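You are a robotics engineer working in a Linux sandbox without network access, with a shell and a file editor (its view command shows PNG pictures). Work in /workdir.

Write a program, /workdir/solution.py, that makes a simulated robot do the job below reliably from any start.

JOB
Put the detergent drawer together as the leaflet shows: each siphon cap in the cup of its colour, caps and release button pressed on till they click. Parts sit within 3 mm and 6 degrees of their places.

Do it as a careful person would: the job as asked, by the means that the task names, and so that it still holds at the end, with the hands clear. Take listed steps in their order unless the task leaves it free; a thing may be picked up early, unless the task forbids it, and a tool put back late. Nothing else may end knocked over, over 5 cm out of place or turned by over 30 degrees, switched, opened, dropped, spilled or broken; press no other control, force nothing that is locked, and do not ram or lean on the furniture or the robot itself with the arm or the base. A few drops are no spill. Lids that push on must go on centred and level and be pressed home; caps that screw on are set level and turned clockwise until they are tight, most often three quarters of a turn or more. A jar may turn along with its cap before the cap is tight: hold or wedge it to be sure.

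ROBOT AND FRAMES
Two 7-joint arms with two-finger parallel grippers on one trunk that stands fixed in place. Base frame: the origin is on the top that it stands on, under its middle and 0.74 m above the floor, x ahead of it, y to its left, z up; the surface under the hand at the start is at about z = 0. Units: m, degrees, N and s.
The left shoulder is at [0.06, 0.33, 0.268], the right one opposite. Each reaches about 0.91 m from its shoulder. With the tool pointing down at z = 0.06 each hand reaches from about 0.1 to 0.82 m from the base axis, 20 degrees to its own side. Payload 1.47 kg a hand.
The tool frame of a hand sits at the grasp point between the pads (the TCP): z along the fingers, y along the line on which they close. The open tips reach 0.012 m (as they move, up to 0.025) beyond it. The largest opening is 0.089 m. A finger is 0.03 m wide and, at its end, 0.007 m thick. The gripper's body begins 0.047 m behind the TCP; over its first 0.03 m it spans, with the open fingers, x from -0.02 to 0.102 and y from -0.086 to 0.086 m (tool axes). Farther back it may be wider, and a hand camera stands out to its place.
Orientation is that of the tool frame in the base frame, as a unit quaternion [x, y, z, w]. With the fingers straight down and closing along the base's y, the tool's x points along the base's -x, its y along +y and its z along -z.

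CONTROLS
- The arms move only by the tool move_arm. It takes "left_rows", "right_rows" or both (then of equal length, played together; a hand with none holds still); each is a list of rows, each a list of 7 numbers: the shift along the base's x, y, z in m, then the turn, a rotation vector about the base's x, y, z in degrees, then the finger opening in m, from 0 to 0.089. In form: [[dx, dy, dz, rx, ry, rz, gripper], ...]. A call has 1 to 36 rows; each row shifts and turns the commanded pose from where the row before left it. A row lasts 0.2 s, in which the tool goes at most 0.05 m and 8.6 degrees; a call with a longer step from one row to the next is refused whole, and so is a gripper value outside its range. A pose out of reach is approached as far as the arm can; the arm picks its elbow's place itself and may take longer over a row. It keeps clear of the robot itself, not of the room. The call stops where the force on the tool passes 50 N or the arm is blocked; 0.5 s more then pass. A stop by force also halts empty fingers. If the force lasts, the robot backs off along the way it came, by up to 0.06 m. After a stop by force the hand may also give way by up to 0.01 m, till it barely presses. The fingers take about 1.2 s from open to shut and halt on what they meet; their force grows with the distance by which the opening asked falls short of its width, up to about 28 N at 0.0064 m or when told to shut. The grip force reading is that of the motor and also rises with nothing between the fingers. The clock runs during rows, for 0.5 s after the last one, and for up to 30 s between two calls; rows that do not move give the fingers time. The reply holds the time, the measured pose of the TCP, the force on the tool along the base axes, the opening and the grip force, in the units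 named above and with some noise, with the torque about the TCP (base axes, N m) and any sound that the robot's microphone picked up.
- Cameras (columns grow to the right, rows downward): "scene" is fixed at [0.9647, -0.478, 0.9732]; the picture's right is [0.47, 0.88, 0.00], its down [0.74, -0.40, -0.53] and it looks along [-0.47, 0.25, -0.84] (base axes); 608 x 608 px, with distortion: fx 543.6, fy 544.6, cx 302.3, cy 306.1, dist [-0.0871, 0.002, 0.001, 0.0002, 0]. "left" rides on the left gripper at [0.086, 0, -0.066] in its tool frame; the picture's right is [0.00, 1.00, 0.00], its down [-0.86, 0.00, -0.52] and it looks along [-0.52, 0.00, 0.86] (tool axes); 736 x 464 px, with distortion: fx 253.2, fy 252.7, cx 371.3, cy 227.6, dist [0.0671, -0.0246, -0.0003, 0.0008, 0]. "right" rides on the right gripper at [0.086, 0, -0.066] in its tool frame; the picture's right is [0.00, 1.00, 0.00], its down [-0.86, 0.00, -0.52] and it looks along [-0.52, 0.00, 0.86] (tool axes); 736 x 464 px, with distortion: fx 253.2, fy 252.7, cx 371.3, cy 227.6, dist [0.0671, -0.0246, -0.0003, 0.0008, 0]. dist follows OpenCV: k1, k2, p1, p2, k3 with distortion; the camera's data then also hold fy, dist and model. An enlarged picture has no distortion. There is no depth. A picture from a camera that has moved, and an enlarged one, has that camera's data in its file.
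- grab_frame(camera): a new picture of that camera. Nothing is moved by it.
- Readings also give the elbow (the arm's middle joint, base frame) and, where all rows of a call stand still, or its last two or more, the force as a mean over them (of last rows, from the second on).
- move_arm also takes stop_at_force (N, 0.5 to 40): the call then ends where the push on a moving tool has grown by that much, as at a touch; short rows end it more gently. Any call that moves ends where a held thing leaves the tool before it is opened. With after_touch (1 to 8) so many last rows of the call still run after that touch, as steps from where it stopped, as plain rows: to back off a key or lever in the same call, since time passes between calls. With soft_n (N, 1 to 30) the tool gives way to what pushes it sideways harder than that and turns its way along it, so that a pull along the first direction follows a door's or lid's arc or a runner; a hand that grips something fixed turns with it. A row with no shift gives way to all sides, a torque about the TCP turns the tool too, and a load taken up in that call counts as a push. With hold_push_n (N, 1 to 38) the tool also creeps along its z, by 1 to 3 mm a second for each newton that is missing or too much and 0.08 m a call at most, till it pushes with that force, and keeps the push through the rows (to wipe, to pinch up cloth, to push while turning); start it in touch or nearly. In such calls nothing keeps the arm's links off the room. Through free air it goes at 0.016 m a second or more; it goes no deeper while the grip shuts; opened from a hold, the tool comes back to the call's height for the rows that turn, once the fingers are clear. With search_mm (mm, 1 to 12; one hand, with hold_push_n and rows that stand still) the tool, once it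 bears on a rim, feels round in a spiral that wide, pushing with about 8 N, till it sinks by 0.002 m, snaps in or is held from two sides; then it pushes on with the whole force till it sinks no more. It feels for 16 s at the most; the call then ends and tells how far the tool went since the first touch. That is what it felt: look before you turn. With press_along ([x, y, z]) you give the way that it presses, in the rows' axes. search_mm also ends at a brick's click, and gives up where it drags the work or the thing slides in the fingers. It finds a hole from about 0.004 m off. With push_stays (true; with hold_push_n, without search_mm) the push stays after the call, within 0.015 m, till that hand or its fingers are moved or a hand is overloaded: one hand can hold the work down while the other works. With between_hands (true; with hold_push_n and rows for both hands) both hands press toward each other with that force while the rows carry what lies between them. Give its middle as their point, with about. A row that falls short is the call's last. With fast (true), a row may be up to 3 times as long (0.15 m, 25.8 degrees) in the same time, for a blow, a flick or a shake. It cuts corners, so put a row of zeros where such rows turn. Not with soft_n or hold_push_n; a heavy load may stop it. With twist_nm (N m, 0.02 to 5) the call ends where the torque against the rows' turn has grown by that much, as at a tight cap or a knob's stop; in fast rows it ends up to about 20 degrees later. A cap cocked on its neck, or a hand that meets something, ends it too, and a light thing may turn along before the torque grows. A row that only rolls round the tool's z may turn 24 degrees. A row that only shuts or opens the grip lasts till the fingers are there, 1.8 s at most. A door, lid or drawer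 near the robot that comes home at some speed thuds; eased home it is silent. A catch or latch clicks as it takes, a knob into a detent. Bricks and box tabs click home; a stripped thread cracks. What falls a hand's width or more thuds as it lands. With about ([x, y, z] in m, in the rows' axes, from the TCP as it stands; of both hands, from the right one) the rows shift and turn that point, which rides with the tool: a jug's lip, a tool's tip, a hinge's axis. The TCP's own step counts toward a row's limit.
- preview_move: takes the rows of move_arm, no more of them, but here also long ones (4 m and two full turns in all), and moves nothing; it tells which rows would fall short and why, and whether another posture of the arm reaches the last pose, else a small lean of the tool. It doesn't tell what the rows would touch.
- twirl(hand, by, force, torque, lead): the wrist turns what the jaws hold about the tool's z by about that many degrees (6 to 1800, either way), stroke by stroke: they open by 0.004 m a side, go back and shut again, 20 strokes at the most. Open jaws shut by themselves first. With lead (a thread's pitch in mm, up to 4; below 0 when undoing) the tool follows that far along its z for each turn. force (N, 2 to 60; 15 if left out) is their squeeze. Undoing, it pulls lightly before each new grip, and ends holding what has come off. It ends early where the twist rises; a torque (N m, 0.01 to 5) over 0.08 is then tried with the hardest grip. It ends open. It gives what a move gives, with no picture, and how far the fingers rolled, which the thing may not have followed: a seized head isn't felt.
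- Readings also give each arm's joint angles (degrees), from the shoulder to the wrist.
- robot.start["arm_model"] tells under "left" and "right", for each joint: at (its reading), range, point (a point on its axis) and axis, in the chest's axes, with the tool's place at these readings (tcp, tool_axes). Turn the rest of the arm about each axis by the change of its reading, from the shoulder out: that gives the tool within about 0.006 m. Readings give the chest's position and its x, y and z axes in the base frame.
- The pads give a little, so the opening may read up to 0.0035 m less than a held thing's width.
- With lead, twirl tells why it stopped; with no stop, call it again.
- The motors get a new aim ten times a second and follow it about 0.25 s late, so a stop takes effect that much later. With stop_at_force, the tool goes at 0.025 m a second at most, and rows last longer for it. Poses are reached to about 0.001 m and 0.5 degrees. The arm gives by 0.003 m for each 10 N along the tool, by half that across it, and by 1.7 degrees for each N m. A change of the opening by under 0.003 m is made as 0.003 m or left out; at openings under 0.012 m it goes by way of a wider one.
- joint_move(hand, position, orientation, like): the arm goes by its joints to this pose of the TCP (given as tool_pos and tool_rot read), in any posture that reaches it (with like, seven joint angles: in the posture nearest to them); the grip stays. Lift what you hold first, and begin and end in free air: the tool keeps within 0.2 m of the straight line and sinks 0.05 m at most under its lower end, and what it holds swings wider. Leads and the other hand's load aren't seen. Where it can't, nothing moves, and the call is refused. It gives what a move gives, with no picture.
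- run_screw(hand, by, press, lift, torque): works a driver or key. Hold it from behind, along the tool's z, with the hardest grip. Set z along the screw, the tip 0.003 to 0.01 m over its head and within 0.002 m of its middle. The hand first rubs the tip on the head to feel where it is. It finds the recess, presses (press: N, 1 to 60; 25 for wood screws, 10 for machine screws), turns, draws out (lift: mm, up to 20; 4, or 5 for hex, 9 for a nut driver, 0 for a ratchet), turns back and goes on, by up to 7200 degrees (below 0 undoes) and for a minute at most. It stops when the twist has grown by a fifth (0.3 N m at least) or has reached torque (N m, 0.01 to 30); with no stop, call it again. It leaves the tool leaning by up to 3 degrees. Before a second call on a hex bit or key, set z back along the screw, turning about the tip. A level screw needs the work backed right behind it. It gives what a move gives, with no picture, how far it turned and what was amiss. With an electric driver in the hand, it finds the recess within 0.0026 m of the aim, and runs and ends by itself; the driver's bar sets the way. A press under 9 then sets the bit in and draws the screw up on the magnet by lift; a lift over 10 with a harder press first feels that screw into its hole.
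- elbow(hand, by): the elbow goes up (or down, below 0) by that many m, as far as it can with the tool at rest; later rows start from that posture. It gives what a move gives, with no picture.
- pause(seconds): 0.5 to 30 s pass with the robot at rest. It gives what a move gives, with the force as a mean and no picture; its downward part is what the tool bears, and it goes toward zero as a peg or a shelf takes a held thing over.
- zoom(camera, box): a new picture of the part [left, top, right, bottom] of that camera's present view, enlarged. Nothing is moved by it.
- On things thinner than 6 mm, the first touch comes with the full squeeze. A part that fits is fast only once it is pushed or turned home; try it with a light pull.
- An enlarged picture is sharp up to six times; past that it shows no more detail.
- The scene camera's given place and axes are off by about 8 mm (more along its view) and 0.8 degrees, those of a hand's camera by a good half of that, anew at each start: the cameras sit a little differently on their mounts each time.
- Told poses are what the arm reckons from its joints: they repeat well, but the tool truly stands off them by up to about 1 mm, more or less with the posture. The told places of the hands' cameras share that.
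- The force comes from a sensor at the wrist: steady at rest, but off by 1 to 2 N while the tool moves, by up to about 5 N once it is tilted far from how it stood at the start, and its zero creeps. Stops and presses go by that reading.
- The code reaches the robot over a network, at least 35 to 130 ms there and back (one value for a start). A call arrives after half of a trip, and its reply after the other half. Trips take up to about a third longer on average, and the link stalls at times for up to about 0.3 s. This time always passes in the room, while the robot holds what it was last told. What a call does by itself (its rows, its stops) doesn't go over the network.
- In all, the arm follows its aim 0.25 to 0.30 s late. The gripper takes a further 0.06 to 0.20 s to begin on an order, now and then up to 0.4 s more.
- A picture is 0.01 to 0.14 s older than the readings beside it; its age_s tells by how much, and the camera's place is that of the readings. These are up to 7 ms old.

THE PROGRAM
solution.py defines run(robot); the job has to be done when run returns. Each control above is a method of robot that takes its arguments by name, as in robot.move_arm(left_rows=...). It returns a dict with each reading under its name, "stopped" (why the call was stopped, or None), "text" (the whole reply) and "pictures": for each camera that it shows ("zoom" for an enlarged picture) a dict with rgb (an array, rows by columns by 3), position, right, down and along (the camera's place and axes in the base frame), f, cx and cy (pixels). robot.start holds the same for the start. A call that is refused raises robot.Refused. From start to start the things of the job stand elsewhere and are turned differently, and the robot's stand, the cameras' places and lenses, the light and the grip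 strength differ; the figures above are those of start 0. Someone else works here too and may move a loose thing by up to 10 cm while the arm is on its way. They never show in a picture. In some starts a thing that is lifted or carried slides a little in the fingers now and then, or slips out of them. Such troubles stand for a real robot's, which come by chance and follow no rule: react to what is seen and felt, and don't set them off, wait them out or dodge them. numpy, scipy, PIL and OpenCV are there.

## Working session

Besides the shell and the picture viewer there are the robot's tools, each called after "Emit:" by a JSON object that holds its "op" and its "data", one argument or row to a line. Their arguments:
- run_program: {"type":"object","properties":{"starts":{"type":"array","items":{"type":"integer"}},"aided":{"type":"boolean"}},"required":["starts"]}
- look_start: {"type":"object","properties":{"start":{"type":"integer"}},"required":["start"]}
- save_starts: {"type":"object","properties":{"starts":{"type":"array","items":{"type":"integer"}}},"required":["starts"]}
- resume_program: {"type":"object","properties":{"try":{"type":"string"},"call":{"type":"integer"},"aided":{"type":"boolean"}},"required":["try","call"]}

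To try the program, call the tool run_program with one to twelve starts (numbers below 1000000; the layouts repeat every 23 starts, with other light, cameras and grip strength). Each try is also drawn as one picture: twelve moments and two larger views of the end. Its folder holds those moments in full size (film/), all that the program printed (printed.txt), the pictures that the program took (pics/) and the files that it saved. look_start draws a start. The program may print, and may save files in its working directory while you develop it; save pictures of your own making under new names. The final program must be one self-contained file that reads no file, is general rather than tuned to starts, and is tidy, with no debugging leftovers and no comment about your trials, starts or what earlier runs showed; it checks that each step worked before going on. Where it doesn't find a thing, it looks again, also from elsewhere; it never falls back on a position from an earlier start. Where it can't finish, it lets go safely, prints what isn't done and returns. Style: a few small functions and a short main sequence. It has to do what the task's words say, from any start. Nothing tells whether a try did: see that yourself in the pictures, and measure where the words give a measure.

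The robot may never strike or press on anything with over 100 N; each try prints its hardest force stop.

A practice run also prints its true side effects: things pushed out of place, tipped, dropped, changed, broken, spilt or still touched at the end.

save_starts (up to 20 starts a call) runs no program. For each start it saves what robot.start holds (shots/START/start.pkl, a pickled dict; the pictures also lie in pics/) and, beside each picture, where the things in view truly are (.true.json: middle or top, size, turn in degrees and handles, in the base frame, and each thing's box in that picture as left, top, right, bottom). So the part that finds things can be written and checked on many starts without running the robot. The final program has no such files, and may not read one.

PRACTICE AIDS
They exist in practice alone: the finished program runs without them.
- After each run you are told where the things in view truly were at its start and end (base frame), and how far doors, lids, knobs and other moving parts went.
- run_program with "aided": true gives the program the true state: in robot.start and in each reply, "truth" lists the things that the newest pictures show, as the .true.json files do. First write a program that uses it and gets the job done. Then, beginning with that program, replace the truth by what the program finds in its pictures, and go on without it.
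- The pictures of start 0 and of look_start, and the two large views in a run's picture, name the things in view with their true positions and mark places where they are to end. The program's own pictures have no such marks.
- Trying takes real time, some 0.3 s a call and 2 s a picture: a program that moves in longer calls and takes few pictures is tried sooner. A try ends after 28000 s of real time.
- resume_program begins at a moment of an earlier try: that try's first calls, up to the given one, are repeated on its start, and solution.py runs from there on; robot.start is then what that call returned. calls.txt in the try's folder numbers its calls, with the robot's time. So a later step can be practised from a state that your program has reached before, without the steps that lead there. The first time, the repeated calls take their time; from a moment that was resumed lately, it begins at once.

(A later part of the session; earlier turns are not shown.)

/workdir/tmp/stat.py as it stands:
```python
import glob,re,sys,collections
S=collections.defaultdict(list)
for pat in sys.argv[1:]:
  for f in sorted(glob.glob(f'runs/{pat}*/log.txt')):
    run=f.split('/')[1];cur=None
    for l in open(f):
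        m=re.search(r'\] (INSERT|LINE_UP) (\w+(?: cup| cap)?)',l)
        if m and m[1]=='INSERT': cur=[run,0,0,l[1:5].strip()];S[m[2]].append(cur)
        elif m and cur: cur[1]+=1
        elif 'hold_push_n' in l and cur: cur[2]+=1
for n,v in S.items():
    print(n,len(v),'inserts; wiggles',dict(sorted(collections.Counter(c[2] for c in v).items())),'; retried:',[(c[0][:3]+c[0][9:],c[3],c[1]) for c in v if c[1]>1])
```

Emit:
{"op": "run_program", "data": {
  "starts": [231,248,244,252,253,254,255,256,257,258,259,260],
  "aided": true
}}

```text
start 231: the program ran to its end; ended at 638 s after 419 calls; force stops 0; side effects: none; picture: runs/041_start231/film.png
truly, at the start (base frame, m): detergent drawer middle [0.332, 0.354, 0.023], turned 135.0 degrees; drawer divider middle [0.25, 0.097, 0.036], turned -133.0 degrees; liquid flap middle [0.218, 0.127, 0.035], turned -43.0 degrees; softener cup middle [0.276, -0.012, 0.016], turned 54.0 degrees; bleach cup middle [0.407, 0.178, 0.016], turned -135.0 degrees; cup cover middle [0.467, 0.538, 0.009], turned 42.0 degrees; drawer front middle [0.539, 0.44, 0.029], turned -46.0 degrees; blue siphon cap middle [0.292, 0.221, 0.008], turned 167.0 degrees; release button middle [0.438, 0.234, 0.009], turned -33.0 degrees; leaflet middle [0.633, 0.183, 0.133], turned -132.0 degrees; slotted block middle [0.234, 0.112, 0.01], turned -133.0 degrees
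truly, at the end (base frame, m): detergent drawer middle [0.333, 0.353, 0.023], turned 135.0 degrees; drawer divider middle [0.33, 0.356, 0.032], turned -46.0 degrees; liquid flap middle [0.323, 0.405, 0.031], turned -46.0 degrees; softener cup middle [0.343, 0.301, 0.02], turned 134.0 degrees; bleach cup middle [0.293, 0.352, 0.02], turned 134.0 degrees; cup cover middle [0.322, 0.323, 0.045], turned 134.0 degrees; drawer front middle [0.41, 0.274, 0.03], turned 135.0 degrees; blue siphon cap middle [0.36, 0.284, 0.03], turned -91.0 degrees; green siphon cap middle [0.284, 0.362, 0.03], turned -15.0 degrees; release button middle [0.255, 0.388, 0.039], turned -169.0 degrees; leaflet middle [0.633, 0.183, 0.133], turned -132.0 degrees; slotted block middle [0.233, 0.113, 0.01], turned -133.0 degrees
[97] blue cup: it is not where it was
clock 637.3 calls 419 pics 145 cpu 111 wall 2107

start 248: the program ran to its end; ended at 812 s after 528 calls; force stops 0; side effects: none; picture: runs/041_start248/film.png
truly, at the start (base frame, m): detergent drawer middle [0.273, -0.307, 0.023], turned 39.0 degrees; drawer divider middle [0.47, -0.398, 0.036], turned -54.0 degrees; liquid flap middle [0.435, -0.424, 0.035], turned 36.0 degrees; softener cup middle [0.658, -0.459, 0.016], turned -77.0 degrees; bleach cup middle [0.365, -0.539, 0.016], turned -86.0 degrees; cup cover middle [0.13, -0.153, 0.009], turned 26.0 degrees; drawer front middle [0.017, -0.128, 0.029], turned -32.0 degrees; blue siphon cap middle [0.247, -0.094, 0.008], turned 138.0 degrees; green siphon cap middle [0.613, -0.604, 0.008], turned -37.0 degrees; release button middle [0.22, 0.061, 0.009], turned -82.0 degrees; leaflet middle [0.514, -0.082, 0.133], turned -47.0 degrees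; slotted block middle [0.453, -0.411, 0.01], turned -54.0 degrees
truly, at the end (base frame, m): detergent drawer middle [0.275, -0.307, 0.023], turned 38.0 degrees; drawer divider middle [0.278, -0.304, 0.032], turned -142.0 degrees; liquid flap middle [0.327, -0.303, 0.031], turned 38.0 degrees; softener cup middle [0.221, -0.311, 0.02], turned 38.0 degrees; bleach cup middle [0.278, -0.267, 0.02], turned 38.0 degrees; cup cover middle [0.245, -0.292, 0.045], turned 38.0 degrees; drawer front middle [0.189, -0.375, 0.03], turned 38.0 degrees; blue siphon cap middle [0.202, -0.326, 0.03], turned 95.0 degrees; green siphon cap middle [0.288, -0.259, 0.03], turned 53.0 degrees; release button middle [0.318, -0.233, 0.039], turned -175.0 degrees; slotted block middle [0.452, -0.411, 0.01], turned -55.0 degrees; leaflet middle [0.514, -0.082, 0.133], turned -47.0 degrees
[91] flap: it has slipped out of the fingers
[130] blue cup: it has slipped out of the fingers
[329] cover: it has slipped out of the fingers
clock 811.5 calls 528 pics 173 cpu 137 wall 2562

start 244: the program ran to its end; ended at 632 s after 440 calls; force stops 0; side effects: none; picture: runs/041_start244/film.png
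truly, at the start (base frame, m): detergent drawer middle [0.294, -0.295, 0.023], turned 104.0 degrees; drawer divider middle [0.529, -0.394, 0.036], turned -45.0 degrees; liquid flap middle [0.498, -0.426, 0.035], turned 45.0 degrees; softener cup middle [0.594, -0.639, 0.016], turned -43.0 degrees; bleach cup middle [0.727, -0.484, 0.016], turned -141.0 degrees; cup cover middle [0.119, -0.122, 0.009], turned -95.0 degrees; drawer front middle [0.203, 0.029, 0.029], turned 152.0 degrees; blue siphon cap middle [0.388, -0.205, 0.008], turned -39.0 degrees; green siphon cap middle [0.374, -0.525, 0.008], turned 88.0 degrees; release button middle [0.489, -0.256, 0.009], turned -3.0 degrees; leaflet middle [0.533, -0.074, 0.133], turned -43.0 degrees; slotted block middle [0.514, -0.41, 0.01], turned -45.0 degrees
truly, at the end (base frame, m): detergent drawer middle [0.296, -0.296, 0.023], turned 104.0 degrees; drawer divider middle [0.295, -0.292, 0.032], turned -76.0 degrees; liquid flap middle [0.313, -0.246, 0.031], turned 104.0 degrees; softener cup middle [0.279, -0.346, 0.02], turned 104.0 degrees; bleach cup middle [0.261, -0.276, 0.02], turned 104.0 degrees; cup cover middle [0.271, -0.317, 0.045], turned 105.0 degrees; drawer front middle [0.323, -0.402, 0.03], turned 104.0 degrees; blue siphon cap middle [0.285, -0.37, 0.03], turned -74.0 degrees; green siphon cap middle [0.257, -0.264, 0.03], turned -63.0 degrees; release button middle [0.246, -0.226, 0.039], turned -114.0 degrees; slotted block middle [0.514, -0.41, 0.01], turned -45.0 degrees; leaflet middle [0.533, -0.074, 0.133], turned -43.0 degrees
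clock 631.0 calls 440 pics 143 cpu 98 wall 2103

start 252: the program ran to its end; ended at 585 s after 379 calls; force stops 0; side effects: none; picture: runs/041_start252/film.png
truly, at the start (base frame, m): detergent drawer middle [0.362, 0.304, 0.023], turned -40.0 degrees; drawer divider middle [0.212, 0.022, 0.036], turned -135.0 degrees; liquid flap middle [0.181, 0.053, 0.035], turned -45.0 degrees; softener cup middle [0.146, 0.238, 0.016], turned 36.0 degrees; bleach cup middle [0.041, 0.197, 0.016], turned -121.0 degrees; cup cover middle [0.374, 0.539, 0.009], turned -174.0 degrees; drawer front middle [0.705, 0.454, 0.029], turned 67.0 degrees; blue siphon cap middle [0.538, 0.381, 0.008], turned 111.0 degrees; green siphon cap middle [0.313, 0.142, 0.008], turned -144.0 degrees; release button middle [0.491, 0.581, 0.009], turned 161.0 degrees; leaflet middle [0.606, 0.096, 0.133], turned -139.0 degrees; slotted block middle [0.196, 0.037, 0.01], turned -135.0 degrees
truly, at the end (base frame, m): detergent drawer middle [0.363, 0.305, 0.023], turned -40.0 degrees; drawer divider middle [0.366, 0.303, 0.032], turned -40.0 degrees; liquid flap middle [0.378, 0.254, 0.031], turned -40.0 degrees; softener cup middle [0.348, 0.356, 0.02], turned -40.0 degrees; bleach cup middle [0.403, 0.31, 0.02], turned -40.0 degrees; cup cover middle [0.372, 0.336, 0.045], turned -40.0 degrees; drawer front middle [0.278, 0.375, 0.03], turned -40.0 degrees; blue siphon cap middle [0.329, 0.371, 0.03], turned 40.0 degrees; green siphon cap middle [0.413, 0.301, 0.03], turned -29.0 degrees; release button middle [0.444, 0.278, 0.039], turned 155.0 degrees; slotted block middle [0.195, 0.039, 0.01], turned -135.0 degrees; leaflet middle [0.606, 0.096, 0.133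], turned -139.0 degrees
clock 584.4 calls 379 pics 137 cpu 90 wall 2013

start 253: the program ran to its end; ended at 526 s after 360 calls; force stops 0; side effects: none; picture: runs/041_start253/film.png
truly, at the start (base frame, m): detergent drawer middle [0.374, -0.256, 0.023], turned -160.0 degrees; drawer divider middle [0.076, -0.129, 0.036], turned 101.0 degrees; liquid flap middle [0.119, -0.121, 0.035], turned -169.0 degrees; softener cup middle [0.229, -0.048, 0.016], turned -107.0 degrees; bleach cup middle [0.269, 0.113, 0.016], turned -151.0 degrees; cup cover middle [0.686, -0.34, 0.009], turned 152.0 degrees; drawer front middle [0.659, -0.594, 0.029], turned 128.0 degrees; blue siphon cap middle [0.637, -0.44, 0.008], turned 111.0 degrees; green siphon cap middle [0.226, -0.346, 0.008], turned -61.0 degrees; release button middle [0.459, -0.484, 0.009], turned -163.0 degrees; leaflet middle [0.249, -0.566, 0.133], turned 139.0 degrees; slotted block middle [0.098, -0.125, 0.01], turned 101.0 degrees
truly, at the end (base frame, m): detergent drawer middle [0.38, -0.257, 0.023], turned -160.0 degrees; drawer divider middle [0.376, -0.258, 0.032], turned 20.0 degrees; liquid flap middle [0.329, -0.244, 0.031], turned -160.0 degrees; softener cup middle [0.432, -0.27, 0.02], turned -160.0 degrees; bleach cup middle [0.364, -0.293, 0.02], turned -160.0 degrees; cup cover middle [0.404, -0.279, 0.045], turned -160.0 degrees; drawer front middle [0.483, -0.219, 0.03], turned -160.0 degrees; blue siphon cap middle [0.454, -0.261, 0.03], turned 65.0 degrees; green siphon cap middle [0.352, -0.298, 0.03], turned 82.0 degrees; release button middle [0.315, -0.313, 0.039], turned -126.0 degrees; leaflet middle [0.249, -0.566, 0.133], turned 139.0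 degrees; slotted block middle [0.097, -0.125, 0.01], turned 101.0 degrees
clock 525.1 calls 360 pics 132 cpu 76 wall 1834

start 254: the program ran to its end; ended at 590 s after 402 calls; force stops 0; side effects: none; picture: runs/041_start254/film.png
truly, at the start (base frame, m): detergent drawer middle [0.332, 0.354, 0.023], turned 135.0 degrees; drawer divider middle [0.25, 0.097, 0.036], turned -133.0 degrees; liquid flap middle [0.218, 0.127, 0.035], turned -43.0 degrees; softener cup middle [0.276, -0.012, 0.016], turned 54.0 degrees; bleach cup middle [0.407, 0.178, 0.016], turned -135.0 degrees; cup cover middle [0.467, 0.538, 0.009], turned 42.0 degrees; drawer front middle [0.539, 0.44, 0.029], turned -46.0 degrees; blue siphon cap middle [0.292, 0.221, 0.008], turned 167.0 degrees; green siphon cap middle [0.032, 0.16, 0.008], turned 82.0 degrees; release button middle [0.438, 0.234, 0.009], turned -33.0 degrees; leaflet middle [0.633, 0.183, 0.133], turned -132.0 degrees; slotted block middle [0.234, 0.112, 0.01], turned -133.0 degrees
truly, at the end (base frame, m): detergent drawer middle [0.333, 0.353, 0.023], turned 134.0 degrees; drawer divider middle [0.331, 0.356, 0.032], turned 134.0 degrees; liquid flap middle [0.324, 0.405, 0.031], turned -46.0 degrees; softener cup middle [0.343, 0.301, 0.02], turned 134.0 degrees; bleach cup middle [0.293, 0.353, 0.02], turned 134.0 degrees; cup cover middle [0.323, 0.323, 0.045], turned 134.0 degrees; drawer front middle [0.41, 0.274, 0.03], turned 134.0 degrees; blue siphon cap middle [0.36, 0.283, 0.03], turned -34.0 degrees; green siphon cap middle [0.284, 0.362, 0.03], turned -57.0 degrees; release button middle [0.256, 0.389, 0.039], turned 100.0 degrees; slotted block middle [0.234,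 0.112, 0.01], turned -133.0 degrees; leaflet middle [0.633, 0.183, 0.133], turned -132.0 degrees
clock 589.0 calls 402 pics 145 cpu 103 wall 1985

start 255: the program ran to its end; ended at 609 s after 412 calls; force stops 0; side effects: none; picture: runs/041_start255/film.png
truly, at the start (base frame, m): detergent drawer middle [0.333, -0.172, 0.023], turned -54.0 degrees; drawer divider middle [0.435, -0.386, 0.036], turned -50.0 degrees; liquid flap middle [0.401, -0.414, 0.035], turned 40.0 degrees; softener cup middle [0.351, -0.506, 0.016], turned -62.0 degrees; bleach cup middle [0.287, -0.317, 0.016], turned -87.0 degrees; cup cover middle [0.104, -0.187, 0.009], turned 72.0 degrees; drawer front middle [0.185, 0.098, 0.029], turned -90.0 degrees; blue siphon cap middle [0.182, -0.331, 0.008], turned -9.0 degrees; green siphon cap middle [0.491, -0.308, 0.008], turned -89.0 degrees; release button middle [0.184, -0.061, 0.009], turned 72.0 degrees; leaflet middle [0.534, -0.026, 0.133], turned -53.0 degrees; slotted block middle [0.418, -0.4, 0.01], turned -50.0 degrees
truly, at the end (base frame, m): detergent drawer middle [0.335, -0.169, 0.023], turned -54.0 degrees; drawer divider middle [0.338, -0.173, 0.032], turned -54.0 degrees; liquid flap middle [0.337, -0.222, 0.031], turned 127.0 degrees; softener cup middle [0.333, -0.116, 0.02], turned -53.0 degrees; bleach cup middle [0.376, -0.174, 0.02], turned -54.0 degrees; cup cover middle [0.351, -0.14, 0.045], turned -54.0 degrees; drawer front middle [0.27, -0.08, 0.03], turned -54.0 degrees; blue siphon cap middle [0.319, -0.096, 0.03], turned 63.0 degrees; green siphon cap middle [0.383, -0.184, 0.03], turned 39.0 degrees; release button middle [0.407, -0.215, 0.039], turned -42.0 degrees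; leaflet middle [0.534, -0.026, 0.133], turned -53.0 degrees; slotted block middle [0.418, -0.4, 0.01], turned -50.0 degrees
clock 608.2 calls 412 pics 153 cpu 100 wall 1995

start 256: the program ran to its end; ended at 790 s after 556 calls; force stops 0; side effects: none; picture: runs/041_start256/film.png
truly, at the start (base frame, m): detergent drawer middle [0.286, 0.342, 0.023], turned -102.0 degrees; drawer divider middle [0.163, -0.067, 0.036], turned -172.0 degrees; liquid flap middle [0.157, -0.023, 0.035], turned -82.0 degrees; softener cup middle [0.055, 0.177, 0.016], turned 107.0 degrees; bleach cup middle [0.344, 0.12, 0.016], turned -141.0 degrees; cup cover middle [0.389, 0.493, 0.009], turned -47.0 degrees; drawer front middle [0.574, 0.352, 0.029], turned -55.0 degrees; blue siphon cap middle [0.494, 0.383, 0.008], turned -13.0 degrees; green siphon cap middle [0.146, 0.124, 0.008], turned -178.0 degrees; release button middle [0.52, 0.45, 0.009], turned -49.0 degrees; leaflet middle [0.6, 0.158, 0.133], turned -138.0 degrees; slotted block middle [0.16, -0.045, 0.01], turned -172.0 degrees
truly, at the end (base frame, m): detergent drawer middle [0.294, 0.347, 0.023], turned -103.0 degrees; drawer divider middle [0.293, 0.344, 0.032], turned -103.0 degrees; liquid flap middle [0.255, 0.312, 0.031], turned -104.0 degrees; softener cup middle [0.333, 0.383, 0.02], turned -104.0 degrees; bleach cup middle [0.317, 0.314, 0.02], turned -104.0 degrees; cup cover middle [0.327, 0.354, 0.045], turned -103.0 degrees; drawer front middle [0.32, 0.454, 0.03], turned -103.0 degrees; blue siphon cap middle [0.339, 0.407, 0.03], turned 42.0 degrees; green siphon cap middle [0.314, 0.301, 0.03], turned -12.0 degrees; release button middle [0.306, 0.263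, 0.039], turned 82.0 degrees; leaflet middle [0.6, 0.158, 0.133], turned -138.0 degrees; cordless toothbrush middle [-0.45, -0.568, 0.143], turned -135.0 degrees
[144] flap: no place to put it down
[342] blue cap: it has slipped out of the fingers
[438] cover: it is not where it was
clock 789.6 calls 556 pics 190 cpu 118 wall 2660

start 257: the program ran to its end; ended at 761 s after 495 calls; force stops 0; side effects: none; picture: runs/041_start257/film.png
truly, at the start (base frame, m): detergent drawer middle [0.269, -0.5, 0.023], turned -11.0 degrees; drawer divider middle [0.654, -0.412, 0.036], turned -34.0 degrees; liquid flap middle [0.629, -0.449, 0.035], turned 56.0 degrees; softener cup middle [0.441, -0.671, 0.016], turned 180.0 degrees; bleach cup middle [0.56, -0.77, 0.016], turned 77.0 degrees; cup cover middle [0.151, -0.226, 0.009], turned -42.0 degrees; drawer front middle [0.001, -0.135, 0.029], turned -61.0 degrees; blue siphon cap middle [0.403, -0.335, 0.008], turned 76.0 degrees; green siphon cap middle [0.518, -0.373, 0.008], turned -73.0 degrees; release button middle [0.202, -0.122, 0.009], turned 136.0 degrees; leaflet middle [0.433, -0.068, 0.133], turned -58.0 degrees; slotted block middle [0.642, -0.431, 0.01], turned -34.0 degrees
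truly, at the end (base frame, m): detergent drawer middle [0.274, -0.501, 0.023], turned -12.0 degrees; drawer divider middle [0.277, -0.502, 0.032], turned -12.0 degrees; liquid flap middle [0.31, -0.539, 0.031], turned -12.0 degrees; softener cup middle [0.237, -0.462, 0.02], turned -12.0 degrees; bleach cup middle [0.307, -0.478, 0.02], turned -12.0 degrees; cup cover middle [0.266, -0.47, 0.045], turned -12.0 degrees; drawer front middle [0.166, -0.477, 0.03], turned -12.0 degrees; blue siphon cap middle [0.213, -0.458, 0.03], turned -113.0 degrees; green siphon cap middle [0.32, -0.481, 0.03], turned -19.0 degrees; release button middle [0.358, -0.487, 0.039], turned -68.0 degrees
[181] blue cap: it has slipped out of the fingers
clock 761.2 calls 495 pics 157 cpu 127 wall 2432

start 258: the program ran to its end; ended at 606 s after 399 calls; force stops 0; side effects: none; picture: runs/041_start258/film.png
truly, at the start (base frame, m): detergent drawer middle [0.323, -0.374, 0.023], turned -121.0 degrees; drawer divider middle [0.619, -0.425, 0.036], turned -50.0 degrees; liquid flap middle [0.586, -0.453, 0.035], turned 40.0 degrees; softener cup middle [0.346, -0.627, 0.016], turned -52.0 degrees; bleach cup middle [0.493, -0.605, 0.016], turned -120.0 degrees; cup cover middle [0.357, -0.15, 0.009], turned -59.0 degrees; drawer front middle [0.14, -0.09, 0.029], turned -159.0 degrees; blue siphon cap middle [0.151, -0.23, 0.008], turned 11.0 degrees; green siphon cap middle [0.493, -0.7, 0.008], turned 34.0 degrees; release button middle [0.221, -0.283, 0.009], turned -60.0 degrees; leaflet middle [0.564, -0.071, 0.133], turned -45.0 degrees
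truly, at the end (base frame, m): detergent drawer middle [0.329, -0.376, 0.023], turned -121.0 degrees; drawer divider middle [0.328, -0.379, 0.032], turned -121.0 degrees; liquid flap middle [0.281, -0.398, 0.031], turned 59.0 degrees; softener cup middle [0.377, -0.354, 0.02], turned -120.0 degrees; bleach cup middle [0.34, -0.415, 0.02], turned -122.0 degrees; cup cover middle [0.362, -0.378, 0.045], turned -121.0 degrees; drawer front middle [0.386, -0.282, 0.03], turned -121.0 degrees; blue siphon cap middle [0.389, -0.333, 0.03], turned -88.0 degrees; green siphon cap middle [0.333, -0.426, 0.03], turned 63.0 degrees; release button middle [0.315, -0.461, 0.039], turned -161.0 degrees; leaflet middle [0.564, -0.071, 0.133], turned -45.0 degrees; slotted block middle [0.603, -0.439, 0.01], turned -50.0 degrees
[49] divider: the divider is not where it was
clock 606.0 calls 399 pics 140 cpu 100 wall 1955

start 259: the program ran to its end; ended at 654 s after 419 calls; force stops 0; side effects: none; picture: runs/041_start259/film.png
truly, at the start (base frame, m): detergent drawer middle [0.251, 0.232, 0.023], turned -1.0 degrees; drawer divider middle [0.257, 0.039, 0.036], turned -103.0 degrees; liquid flap middle [0.214, 0.049, 0.035], turned -13.0 degrees; softener cup middle [0.122, -0.026, 0.016], turned 117.0 degrees; bleach cup middle [0.198, -0.188, 0.016], turned 34.0 degrees; cup cover middle [0.229, 0.516, 0.009], turned 99.0 degrees; drawer front middle [0.382, 0.574, 0.029], turned -59.0 degrees; blue siphon cap middle [0.314, 0.374, 0.008], turned 157.0 degrees; green siphon cap middle [0.334, 0.089, 0.008], turned -42.0 degrees; release button middle [0.082, 0.614, 0.009], turned 150.0 degrees; slotted block middle [0.236, 0.044, 0.01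], turned -103.0 degrees; leaflet middle [0.563, 0.285, 0.133], turned -77.0 degrees
truly, at the end (base frame, m): detergent drawer middle [0.254, 0.232, 0.023], turned -1.0 degrees; drawer divider middle [0.258, 0.232, 0.032], turned 179.0 degrees; liquid flap middle [0.297, 0.202, 0.031], turned -1.0 degrees; softener cup middle [0.21, 0.263, 0.02], turned -1.0 degrees; bleach cup middle [0.282, 0.262, 0.02], turned -1.0 degrees; cup cover middle [0.24, 0.262, 0.045], turned -1.0 degrees; drawer front middle [0.144, 0.234, 0.03], turned -1.0 degrees; blue siphon cap middle [0.186, 0.263, 0.03], turned 33.0 degrees; green siphon cap middle [0.295, 0.261, 0.03], turned 123.0 degrees; release button middle [0.334, 0.262, 0.039], turned -34.0 degrees; slotted block middle [0.235, 0.044, 0.01], turned -103.0 degrees; leaflet middle [0.563, 0.285, 0.133], turned -77.0 degrees
clock 653.2 calls 419 pics 137 cpu 95 wall 2179

start 260: the program ran to its end; ended at 696 s after 497 calls; force stops 0; side effects: none; picture: runs/041_start260/film.png
truly, at the start (base frame, m): detergent drawer middle [0.274, 0.41, 0.023], turned 22.0 degrees; drawer divider middle [0.249, 0.085, 0.036], turned -107.0 degrees; liquid flap middle [0.207, 0.097, 0.035], turned -17.0 degrees; softener cup middle [0.076, 0.137, 0.016], turned 27.0 degrees; bleach cup middle [0.377, 0.303, 0.016], turned 132.0 degrees; cup cover middle [0.51, 0.346, 0.009], turned 53.0 degrees; drawer front middle [0.523, 0.518, 0.029], turned 94.0 degrees; blue siphon cap middle [0.407, 0.188, 0.008], turned 113.0 degrees; green siphon cap middle [0.191, 0.207, 0.008], turned 101.0 degrees; release button middle [0.43, 0.391, 0.009], turned -149.0 degrees; leaflet middle [0.549, 0.098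, 0.133], turned -136.0 degrees; slotted block middle [0.228, 0.091, 0.01], turned -107.0 degrees
truly, at the end (base frame, m): detergent drawer middle [0.277, 0.412, 0.023], turned 23.0 degrees; drawer divider middle [0.28, 0.413, 0.032], turned 23.0 degrees; liquid flap middle [0.329, 0.402, 0.031], turned 23.0 degrees; softener cup middle [0.225, 0.421, 0.02], turned 23.0 degrees; bleach cup middle [0.291, 0.45, 0.02], turned 23.0 degrees; cup cover middle [0.252, 0.434, 0.045], turned 23.0 degrees; drawer front middle [0.176, 0.369, 0.03], turned 23.0 degrees; blue siphon cap middle [0.203, 0.412, 0.03], turned 42.0 degrees; green siphon cap middle [0.303, 0.455, 0.03], turned 21.0 degrees; release button middle [0.338, 0.472, 0.039], turned -23.0 degrees; slotted block middle [0.228, 0.091, 0.01], turned -107.0 degrees; cordless toothbrush middle [-0.38, -0.497, 0.143], turned -135.0 degrees; leaflet middle [0.549, 0.098, 0.133], turned -136.0 degrees; cordless flosser middle [-0.444, -0.56, 0.141], turned -135.0 degrees
clock 695.6 calls 497 pics 163 cpu 95 wall 2292
```

```bash
cd /workdir; python3 tmp/stat.py 041 2>&1 | tail -30; for d in runs/041_start*; do echo $d $(grep -c -i "click" $d/log.txt) $(grep -i -o "click[^/]*" $d/log.txt | sort | uniq -c | tr '\n' ' ' | cut -c1-200); done; W=170 tmp/lg 041_start256 125 165
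```

```text
divider 12 inserts; wiggles {0: 7, 1: 5} ; retried: []
flap 14 inserts; wiggles {0: 8, 1: 2, 2: 1, 3: 1, 9: 2} ; retried: [('041256', '86', 3), ('041256', '145', 3)]
blue cup 12 inserts; wiggles {0: 11, 1: 1} ; retried: []
green cup 12 inserts; wiggles {0: 10, 1: 2} ; retried: []
blue cap 12 inserts; wiggles {0: 5, 1: 7} ; retried: []
green cap 12 inserts; wiggles {0: 6, 1: 6} ; retried: []
cover 12 inserts; wiggles {0: 12} ; retried: []
button 12 inserts; wiggles {0: 6, 1: 6} ; retried: []
front 13 inserts; wiggles {1: 6, 2: 3, 3: 2, 8: 1, 9: 1} ; retried: [('041248', '469', 3), ('041260', '368', 3)]
runs/041_start231 0
runs/041_start244 0
runs/041_start248 0
runs/041_start252 0
runs/041_start253 0
runs/041_start254 0
runs/041_start255 0
runs/041_start256 0
runs/041_start257 0
runs/041_start258 0
runs/041_start259 0
runs/041_start260 0
[125 174 858] fit drawer q0.90 e2131 c[287.8 343.8 22.2] yaw-102.0 z[0.0, 0.0, 1.0] d[-0.3 -0.2 -0.2] ERR[0.8 0.8 -0.8] yaw-102.0 tilt0
[125 174 859] fit drawer q0.89 e2101 c[287.8 343.8 22.2] yaw-102.0 z[0.0, 0.0, 1.0] d[-0.3 -0.2 -0.2] ERR[0.8 0.8 -0.8] yaw-102.0 tilt0
[125 174 859] LINE_UP flap [-1.9 0.5 46.]
[126 174 861] fit drawer q0.90 e2125 c[287.9 343.7 22.1] yaw-102.0 z[0.0, 0.0, 1.0] d[0. -0. -0.1] ERR[0.9 0.7 -0.9] yaw-102.0 tilt0
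[126 174 861] fit drawer q0.90 e2118 c[287.9 343.7 22.1] yaw-102.0 z[0.0, 0.0, 1.0] d[0. -0. -0.1] ERR[0.9 0.7 -0.9] yaw-102.0 tilt0
[127 174 863] fit flap q0.95 e70 c[251.5 306.8 102.] yaw168.1 z[0.0, -0.0, 1.0] d[0.2 -0.2 0.] r[0. -0.2 0.7] ERR[-0.5 -0.2 -1.] yaw-105.0 tilt2
[128 176 868] mv l n2 d[-3.5 1.2 -25.8] r[-0.3 0. -0.1] o0.0 -> p [260.4 305.4 113.5] F [0.3 0.2 -0.3] w4.0 g26.2 
[129 176 870] fit drawer q0.86 e1969 c[288.1 344. 22.1] yaw-102.0 z[0.0, 0.0, 1.0] d[0.2 0.3 0.] ERR[1.1 1. -0.9] yaw-102.0 tilt0
[129 176 870] fit drawer q0.86 e1975 c[288.1 344. 22.1] yaw-102.0 z[0.0, 0.0, 1.0] d[0.2 0.3 0.] ERR[1.1 1. -0.9] yaw-102.0 tilt0
[130 176 872] fit flap q0.94 e86 c[247.9 308.1 77.] yaw167.9 z[-0.0, 0.01, 1.0] d[-0. 0.1 -0.1] r[-0.2 -0.1 -0.1] ERR[-0.1 0.1 -1.] yaw-105.0 tilt2
[131 177 876] mv l n1 d[0.4 -0.2 -0.8] r[0.4 0.1 0.1] o0.0 -> p [260.8 305.2 112.6] F [0.3 -0.1 -0.4] w4.0 g25.9 
[131 177 876] LOWER
[132 179 883] mv l n20 d[0. 0. -23.] o0.0 saf=2.5 -> p [261.4 305.1 107.7] F [0.1 0.1 0.5] w4.0 g25.8 stopped in row 7 (left hand): force by as much as was asked; the com
[133 182 894] mv l n12 d[0. 0. 0.] o0.0 hold_push_n=2.5 press_along=[0, 0, -1] -> p [262. 305.3 107.5] F [-0.2 -1. 2.7] w4.0 g25.7 
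[134 183 898] mv l n1 d[0. 0. 1.5] o0.0 -> p [261.4 305.4 108.5] F [0.3 0.1 -0.2] w4.0 g26.1 
[135 184 902] mv l n35 d[0. 0. -41.9] o0.0 saf=2.5 -> p [261.7 305.5 107.6] F [-0.1 0. 0.2] w4.0 g25.8 stopped in row 3 (left hand): force by as much as was asked; the co
[136 187 914] mv l n12 d[0. 0. 0.] o0.0 hold_push_n=2.5 press_along=[0, 0, -1] -> p [260.9 305.7 107.5] F [0.5 -0.1 -0.3] w4.0 g25.9 
[137 188 917] mv l n1 d[0. 0. 1.5] o0.0 -> p [260.9 305.3 108.4] F [0.1 0.3 -0.5] w4.0 g26.3 
[138 189 921] mv l n35 d[0. 0. -41.8] o0.0 saf=2.5 -> p [261.3 305.4 107.7] F [-0.2 0.3 -0.3] w4.0 g25.9 stopped in row 3 (left hand): force by as much as was asked; the 
[139 192 934] mv l n12 d[0. 0. 0.] o0.0 hold_push_n=2.5 press_along=[0, 0, -1] -> p [261.7 305. 107.3] F [0.6 -0.9 3.1] w4.0 g26.0 
[140 193 938] mv l n1 d[0. 0. 1.5] o0.0 -> p [260.8 305.4 108.3] F [0. -0.1 -0.6] w4.0 g24.9 
[141 194 942] mv l n35 d[0. 0. -41.7] o0.0 saf=2.5 -> p [261.4 305.2 107.5] F [-0.1 -0.2 0.1] w4.0 g26.2 stopped in row 2 (left hand): force by as much as was asked; the 
[142 194 943] fit flap q0.98 e77 c[248.5 308.4 70.9] yaw167.7 z[0.01, -0.01, 1.0] d[-0.5 0.1 -0.1] r[0.5 0.6 -0.1] ERR[-0.5 -0.6 -1.1] yaw-105.0 tilt2
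[142 194 943] DRAW_OUT
[143 196 952] mv l n6 d[0. 0. 30.] o0.0 -> p [261. 305.3 137.4] F [0.1 -0.1 -0.9] w4.0 g26.2 
[144 196 953] fit drawer q0.90 e2146 c[287.8 343.7 22.1] yaw-102.1 z[0.0, 0.0, 1.0] d[-0.2 -0.3 -0.] ERR[0.8 0.7 -0.9] yaw-102.0 tilt0
[144 196 954] fit drawer q0.90 e2148 c[287.8 343.7 22.1] yaw-102.1 z[0.0, 0.0, 1.0] d[-0.2 -0.3 -0.] ERR[0.8 0.7 -0.9] yaw-102.0 tilt0
[144 196 954] -> False 71.0 [-2.1 0.1 70.7]
[144 196 954] SET_DOWN
[144 196 959] PRINT flap: no place to put it down
[144 196 959] RECOVER
[145 202 985] mv l n3 d[0. 0. 32.7] o0.0 -> p [260.4 305.4 170.3] F [-0.2 0. -0.3] w4.0 g25.5 
[145 202 985] INSERT flap
[145 202 985] LINE_UP flap [0. 0. 46.]
[146 202 989] fit drawer q0.92 e2059 c[287.9 343.8 22.] yaw-102.1 z[0.0, 0.0, 1.0] d[0.1 0.2 -0.1] ERR[0.9 0.8 -1.] yaw-102.0 tilt0
[146 202 989] fit drawer q0.92 e2059 c[287.9 343.8 22.] yaw-102.1 z[0.0, 0.0, 1.0] d[0.1 0.2 -0.1] ERR[0.9 0.8 -1.] yaw-102.0 tilt0
[147 202 991] fit flap q0.98 e78 c[247.9 308.4 133.1] yaw167.7 z[0.04, -0.01, 1.0] d[0.2 0. -0.] r[-0.1 2.1 -0.] ERR[-0.1 -0.6 -1.9] yaw-105.0 tilt2
[148 205 998] mv l n4 d[0.5 -0.5 -56.3] r[-0.5 -2.5 0.3] o0.0 -> p [261.3 305.5 113.9] F [0. 0.1 -0.1] w4.0 g25.5 
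[149 205 999] fit drawer q0.89 e2109 c[288.1 344.1 22.2] yaw-102.1 z[0.0, 0.0, 1.0] d[0.2 0.3 0.2] ERR[1.1 1.1 -0.8] yaw-102.0 tilt0
[149 205 999] fit drawer q0.89 e2117 c[288.1 344.1 22.2] yaw-102.1 z[0.0, 0.0, 1.0] d[0.2 0.3 0.2] ERR[1.1 1.1 -0.8] yaw-102.0 tilt0
[150 205 1002] fit flap q0.95 e75 c[250.2 307.9 76.9] yaw168.2 z[-0.0, 0.01, 1.0] d[0.2 -0. 0.1] r[-0.1 -0.3 -0.] ERR[0.2 -0.1 -1.1] yaw-104.0 tilt1
[151 206 1006] mv l n1 d[0.1 -0.4 -0.6] r[0.2 0.3 -0.3] o0.0 -> p [261.5 305. 112.9] F [0.3 -0.2 -0.3] w4.0 g25.6 
[151 206 1006] LOWER
[152 208 1012] mv l n20 d[0. 0. -23.] o0.0 saf=2.5 -> p [261.7 304.9 108.7] F [0.4 0. -0.1] w4.0 g25.6 stopped in row 6 (left hand): force by as much as was asked; the co
[153 211 1024] mv l n12 d[0. 0. 0.] o0.0 hold_push_n=2.5 press_along=[0, 0, -1] -> p [262.1 304.3 108.4] F [-0.1 -0.1 2.4] w4.0 g25.8 
[154 211 1027] mv l n1 d[0. 0. 1.5] o0.0 -> p [261.8 304.2 109.5] F [0.2 0.1 -0.6] w4.0 g26.1 
[155 212 1032] mv l n36 d[0. 0. -42.6] o0.0 saf=2.5 -> p [261.8 304.1 108.7] F [0.5 -0.1 0.] w4.0 g26.2 stopped in row 3 (left hand): force by as much as was asked; the c
[156 215 1045] mv l n12 d[0. 0. 0.] o0.0 hold_push_n=2.5 press_along=[0, 0, -1] -> p [262.1 304.4 108.6] F [-0.3 -1. 3.3] w4.0 g25.9 
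[157 216 1050] mv l n1 d[0. 0. 1.5] o0.0 -> p [261.6 304.6 109.3] F [0.4 -0.2 -0.3] w4.0 g25.9 
[158 217 1054] mv l n36 d[0. 0. -42.4] o0.0 saf=2.5 -> p [262.2 304.4 108.8] F [0.3 -0.1 0.4] w4.0 g26.3 stopped in row 3 (left hand): force by as much as was asked; the 
[159 220 1066] mv l n12 d[0. 0. 0.] o0.0 hold_push_n=2.5 press_along=[0, 0, -1] -> p [262.2 303.6 108.5] F [-0.3 -0.4 2.9] w4.0 g25.7 
[160 221 1069] mv l n1 d[0. 0. 1.5] o0.0 -> p [261.9 304.9 109.5] F [0.3 0.3 -0.8] w4.0 g26.6 
[161 222 1072] mv l n36 d[0. 0. -42.6] o0.0 saf=2.5 -> p [262.3 304.6 108.5] F [-0.2 0.3 -0.1] w4.0 g26.0 stopped in row 3 (left hand): force by as much as was asked; the
[162 222 1074] fit flap q0.97 e81 c[250.7 307.5 71.9] yaw167.3 z[-0.03, 0.01, 1.0] d[-0.2 0.2 0.2] r[-0.5 -1.7 -0.5] ERR[-0.3 -0.5 -1.1] yaw-105.0 tilt0
[162 222 1074] DRAW_OUT
[163 224 1079] mv l n6 d[0. 0. 30.] o0.0 -> p [261.6 304.8 138.5] F [-0.1 -0.1 0.] w4.0 g25.4 
[164 224 1081] fit drawer q0.88 e1999 c[288.1 345.4 22.1] yaw-102.6 z[0.0, 0.0, 1.0] d[0.1 1.3 -0.] r[-0. -0. -0.5] ERR[1.1 0.4 -0.9] yaw-102.0 tilt0
[164 224 1081] fit drawer q0.88 e2021 c[288.2 345.5 22.1] yaw-102.6 z[0.0, 0.0, 1.0] d[0.1 1.3 -0.] r[-0. -0. -0.6] ERR[1.2 0.5 -0.9] yaw-102.0 tilt0
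[164 224 1081] LINE_UP flap [1.9 -0.5 46.]
[165 224 1082] fit drawer q0.88 e2029 c[288.1 345.4 22.1] yaw-102.6 z[0.0, 0.0, 1.0] d[-0. 0. -0.] ERR[1.1 0.4 -0.9] yaw-102.0 tilt0
[165 224 1082] fit drawer q0.88 e2029 c[288.1 345.4 22.1] yaw-102.6 z[0.0, 0.0, 1.0] d[-0. 0. -0.] ERR[1.1 0.4 -0.9] yaw-102.0 tilt0
```

```bash
cd /workdir; grep -A4 "PRESS" runs/041_start253/log.txt | cut -c1-420 | head -5; grep -i "sound\|snap\|heard" runs/041_start253/log.txt | cut -c1-400; for d in runs/041_start*; do echo $d $(grep -c -i "snap" $d/log.txt); done; W=150 tmp/lg 041_start256 165 200 | grep -v "fit drawer"
```

```text
[ 185   263 1084] PRESS blue cap
[ 186   265 1087]  move_arm r n1 d[0. 0. 0.] r[-0. -0.  0.] o0.0  -> p [ 445.2 -263.5  115.5] F [-0.4  0.   0. ] w0.0 g23.3 
[ 187   266 1088]  joint_move r dq0.4 q[  5  -6   5 140   0  46 -10] -> p [ 451.2 -261.   135.8] F [-0.4  0.2 -0.1] w0.0 g22.7 
[ 188   268 1093]  move_arm r n7 d[ -0.   -0.3 -50.4] r[-0.1  0.3  0.2] o0.0  -> p [ 451.2 -260.8   84.7] F [-0.2  0.3  0.1] w0.0 g22.7 
[ 189   272 1100]  move_arm r n18 d[  0.    0.  -28.5] r[0. 0. 0.] o0.0 stop_at_force=25 -> p [ 452.9 -261.4   76.8] F [-0.2  0.7  1.8] w0.0 g22.8 heard: snap / stopped in row 14 (right hand): the force on the tool changed by as much as was asked; the commanded pose now lies on the row's line, as far along as the tool got
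[ 189   272 1100]  move_arm r n18 d[  0.    0.  -28.5] r[0. 0. 0.] o0.0 stop_at_force=25 -> p [ 452.9 -261.4   76.8] F [-0.2  0.7  1.8] w0.0 g22.8 heard: snap / stopped in row 14 (right hand): the force on the tool changed by as much as was asked; the commanded pose now lies on the row's line, as far along as the tool got
[ 255   373 1360]  move_arm r n17 d[  0.    0.  -26.5] r[0. 0. 0.] o0.0 stop_at_force=25 -> p [ 350.4 -297.5   76.5] F [-0.8 -0.9  2.7] w0.0 g21.9 heard: snap / stopped in row 13 (right hand): the force on the tool changed by as much as was asked; the commanded pose now lies on the row's line, as far along as the tool got
[ 329   481 1689]  move_arm r n17 d[  0.    0.  -26.6] r[0. 0. 0.] o0.0 stop_at_force=25 -> p [ 313.8 -312.2   76.5] F [-0.9 -0.2  1.4] w0.0 g22.1 heard: snap / stopped in row 12 (right hand): the force on the tool changed by as much as was asked; the commanded pose now lies on the row's line, as far along as the tool got
runs/041_start231 3
runs/041_start244 3
runs/041_start248 3
runs/041_start252 3
runs/041_start253 3
runs/041_start254 3
runs/041_start255 3
runs/041_start256 3
runs/041_start257 3
runs/041_start258 3
runs/041_start259 3
runs/041_start260 3
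[166 224 1084] fit flap q0.91 e66 c[250.2 307.6 101.7] yaw167.6 z[0.01, 0.01, 1.0] d[0.1 0. 0.] r[0.3 2.1 0.3] ERR[0.2 -0.4 -1.3] yaw-105.0 tilt0
[166 224 1084] fit flap q0.98 e81 c[250.1 307.7 101.7] yaw167.5 z[-0.02, 0.01, 1.0] d[0. 0.1 4.] r[-0.1 0.1 0.2] ERR[0.1 -0.3 -1.3] yaw-105.0 tilt0
[167 226 1087] mv l n2 d[2.6 1. -25.7] r[0.5 1.4 -0.1] o0.0 -> p [264.4 305.8 113.1] F [0.4 0.1 -0.6] w4.0 g26.0 
[169 226 1090] fit flap q0.95 e73 c[252.1 308.8 75.9] yaw167.3 z[-0.01, -0.0, 1.0] d[-0. 0.1 -0.2] r[0.7 -0.6 -0.2] ERR[0.1 -0.2 -1.1] yaw-105.0 tilt1
[170 227 1093] mv l n1 d[0.2 0.5 0.2] r[-0.5 0.7 0.1] o0.0 -> p [264.4 305.9 112.7] F [0.1 -0.1 -0.3] w4.0 g26.1 
[170 227 1093] LOWER
[171 229 1098] mv l n20 d[0. 0. -23.] o0.0 saf=2.5 -> p [264.8 305.5 109.] F [0.2 -0.2 -0.4] w4.0 g26.1 stopped in row 6 (left hand): force by as much
[172 232 1107] mv l n12 d[0. 0. 0.] o0.0 hold_push_n=2.5 press_along=[0, 0, -1] -> p [264.7 305.3 109.] F [0.2 -0.4 2.4] w4.0 g25.5 
[173 232 1109] mv l n1 d[0. 0. 1.5] o0.0 -> p [264.4 305.7 110.1] F [0.1 -0.2 -0.7] w4.0 g25.6 
[174 234 1112] mv l n19 d[0. 0. -21.7] o0.0 saf=2.5 -> p [264.8 305.7 108.9] F [0.4 -0.2 0.] w4.0 g25.7 stopped in row 3 (left hand): force by as much
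[175 237 1122] mv l n12 d[0. 0. 0.] o0.0 hold_push_n=2.5 press_along=[0, 0, -1] -> p [264.8 305.8 108.8] F [-0.4 -0.7 3.3] w4.0 g25.7 
[176 237 1124] mv l n1 d[0. 0. 1.5] o0.0 -> p [264.3 305.7 109.8] F [0.2 0. -0.2] w4.0 g25.8 
[177 239 1128] mv l n36 d[0. 0. -43.1] o0.0 saf=2.5 -> p [264.4 305.7 109.1] F [0.2 -0.3 0.1] w4.0 g25.9 stopped in row 3 (left hand): force by as muc
[178 242 1138] mv l n12 d[0. 0. 0.] o0.0 hold_push_n=2.5 press_along=[0, 0, -1] -> p [264.7 305.8 109.] F [-0.3 -1. 2.4] w4.0 g25.8 
[179 242 1141] mv l n1 d[0. 0. 1.5] o0.0 -> p [264.5 306. 109.9] F [-0.1 -0.1 -0.4] w4.0 g26.2 
[180 244 1144] mv l n19 d[0. 0. -21.6] o0.0 saf=2.5 -> p [264.8 305.9 109.1] F [-0.1 0. 0.1] w4.0 g25.5 stopped in row 4 (left hand): force by as much
[181 244 1145] fit flap q0.90 e62 c[251.9 308.4 72.4] yaw168.4 z[0.0, 0.0, 1.0] d[-0.2 -0.3 0.4] r[-0.1 0.3 0.7] ERR[-0.1 -0.6 -1.6] yaw-104.0 tilt2
[181 244 1145] fit flap q0.95 e71 c[252.2 308.4 72.6] yaw168.4 z[0.01, 0.0, 1.0] d[0. -0.3 4.6] r[-0.2 0.4 0.7] ERR[0.2 -0.6 -1.4] yaw-104.0 tilt2
[181 244 1145] fit flap q0.85 e52 c[243.2 310.2 67.3] yaw167.7 z[0.02, -0.0, 1.0] d[-8.9 1.5 -4.7] r[0.1 1.3 0.] ERR[-8.8 1.2 -6.7] yaw-104.0 tilt2
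[181 244 1145] fit flap q0.76 e37 c[247.2 309.4 73.5] yaw167.9 z[0.13, -0.02, 0.99] d[-5. 0.8 1.4] r[1.3 7.3 0.2] ERR[-4.8 0.4 -0.5] yaw-104.0 tilt2
[181 244 1145] DRAW_OUT
[182 246 1152] mv l n6 d[0. 0. 30.] o0.0 -> p [264.4 305.9 138.9] F [0.1 -0.1 -0.4] w4.0 g25.9 
[183 246 1153] LINE_UP flap [-1.9 0.5 46.]
[185 246 1157] fit flap q0.95 e79 c[251.6 308.7 102.1] yaw167.9 z[-0.0, -0.0, 1.0] d[0.1 0.1 -0.1] r[0.4 -0.4 -0.5] ERR[-0.4 -0.3 -1.9] yaw-104.0 tilt
[186 247 1161] mv l n2 d[-3.6 1.4 -25.9] r[-0.5 0.2 -0.5] o0.0 -> p [260.3 307.3 112.6] F [0. -0.2 -0.3] w4.0 g25.4 
[188 247 1165] fit flap q0.87 e64 c[247.4 309.7 76.] yaw167.6 z[0.01, 0.02, 1.0] d[-0.5 -0. -0.1] r[-0.8 0.6 0.2] ERR[-0.6 -0.3 -1.] yaw-105.0 tilt2
[188 247 1165] fit flap q0.86 e59 c[247.6 309.8 76.2] yaw167.3 z[0.01, 0.02, 1.0] d[-0.2 0.1 4.1] r[-0.8 0.8 -0.1] ERR[-0.4 -0.2 -0.8] yaw-105.0 tilt2
[188 247 1165] fit flap q0.85 e57 c[247.7 309.9 76.3] yaw167.4 z[0.02, 0.02, 1.0] d[-0.1 0.1 0.2] r[-0.9 0.8 0.] ERR[-0.3 -0.1 -0.7] yaw-105.0 tilt2
[188 247 1165] fit flap q0.82 e58 c[243. 310.5 71.1] yaw167.8 z[-0.1, 0.04, 0.99] d[-4.9 0.8 -5.] r[-2.2 -6. 0.4] ERR[-5. 0.5 -5.9] yaw-105.0 tilt2
[189 249 1168] mv l n1 d[0.2 -0.5 0.5] r[0.8 -0.7 -0.2] o0.0 -> p [260.4 306.9 113.6] F [0.3 -0.2 -0.6] w4.0 g26.1 
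[189 249 1168] LOWER
[190 251 1174] mv l n20 d[0. 0. -23.] o0.0 saf=2.5 -> p [261.1 307.1 107.8] F [0.1 -0.2 0.] w4.0 g25.9 stopped in row 7 (left hand): force by as much 
[191 254 1185] mv l n12 d[0. 0. 0.] o0.0 hold_push_n=2.5 press_along=[0, 0, -1] -> p [261.2 306.8 107.7] F [-0.2 -1.5 3.6] w4.0 g26.0 
[192 254 1188] mv l n1 d[0. 0. 1.5] o0.0 -> p [260.8 306.7 108.6] F [0.3 -0.5 -0.6] w4.0 g25.4 
[193 256 1193] mv l n35 d[0. 0. -41.] o0.0 saf=2.5 -> p [261. 306.8 107.7] F [0.3 -0.4 0.5] w4.0 g25.5 stopped in row 3 (left hand): force by as much 
[194 259 1205] mv l n12 d[0. 0. 0.] o0.0 hold_push_n=2.5 press_along=[0, 0, -1] -> p [260.6 307. 107.7] F [0.4 0.3 2.8] w4.0 g25.7 
[195 259 1207] mv l n1 d[0. 0. 1.5] o0.0 -> p [260.6 307.1 108.5] F [0.3 -0.4 -0.4] w4.0 g26.1 
[196 261 1211] mv l n35 d[0. 0. -40.9] o0.0 saf=2.5 -> p [260.8 307.1 107.5] F [0.4 -0.3 0.] w4.0 g25.8 stopped in row 3 (left hand): force by as much
[197 264 1221] mv l n12 d[0. 0. 0.] o0.0 hold_push_n=2.5 press_along=[0, 0, -1] -> p [260.8 306.3 107.3] F [0.5 -0.2 0.6] w4.0 g25.8 
[198 264 1224] mv l n1 d[0. 0. 1.5] o0.0 -> p [261.1 307.4 108.3] F [0.4 -0.3 -0.6] w4.0 g26.2 
[199 266 1228] mv l n34 d[0. 0. -40.7] o0.0 saf=2.5 -> p [261. 307.5 107.4] F [0.1 -0.1 0.3] w4.0 g25.6 stopped in row 3 (left hand): force by as much
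[200 266 1229] fit flap q0.98 e71 c[247.8 310.6 70.8] yaw167.4 z[0.01, -0.0, 1.0] d[-0.5 0. 0.1] r[0.4 0.1 0.3] ERR[-1.2 -0.4 -1.2] yaw-105.0 tilt2
[200 266 1229] DRAW_OUT
```

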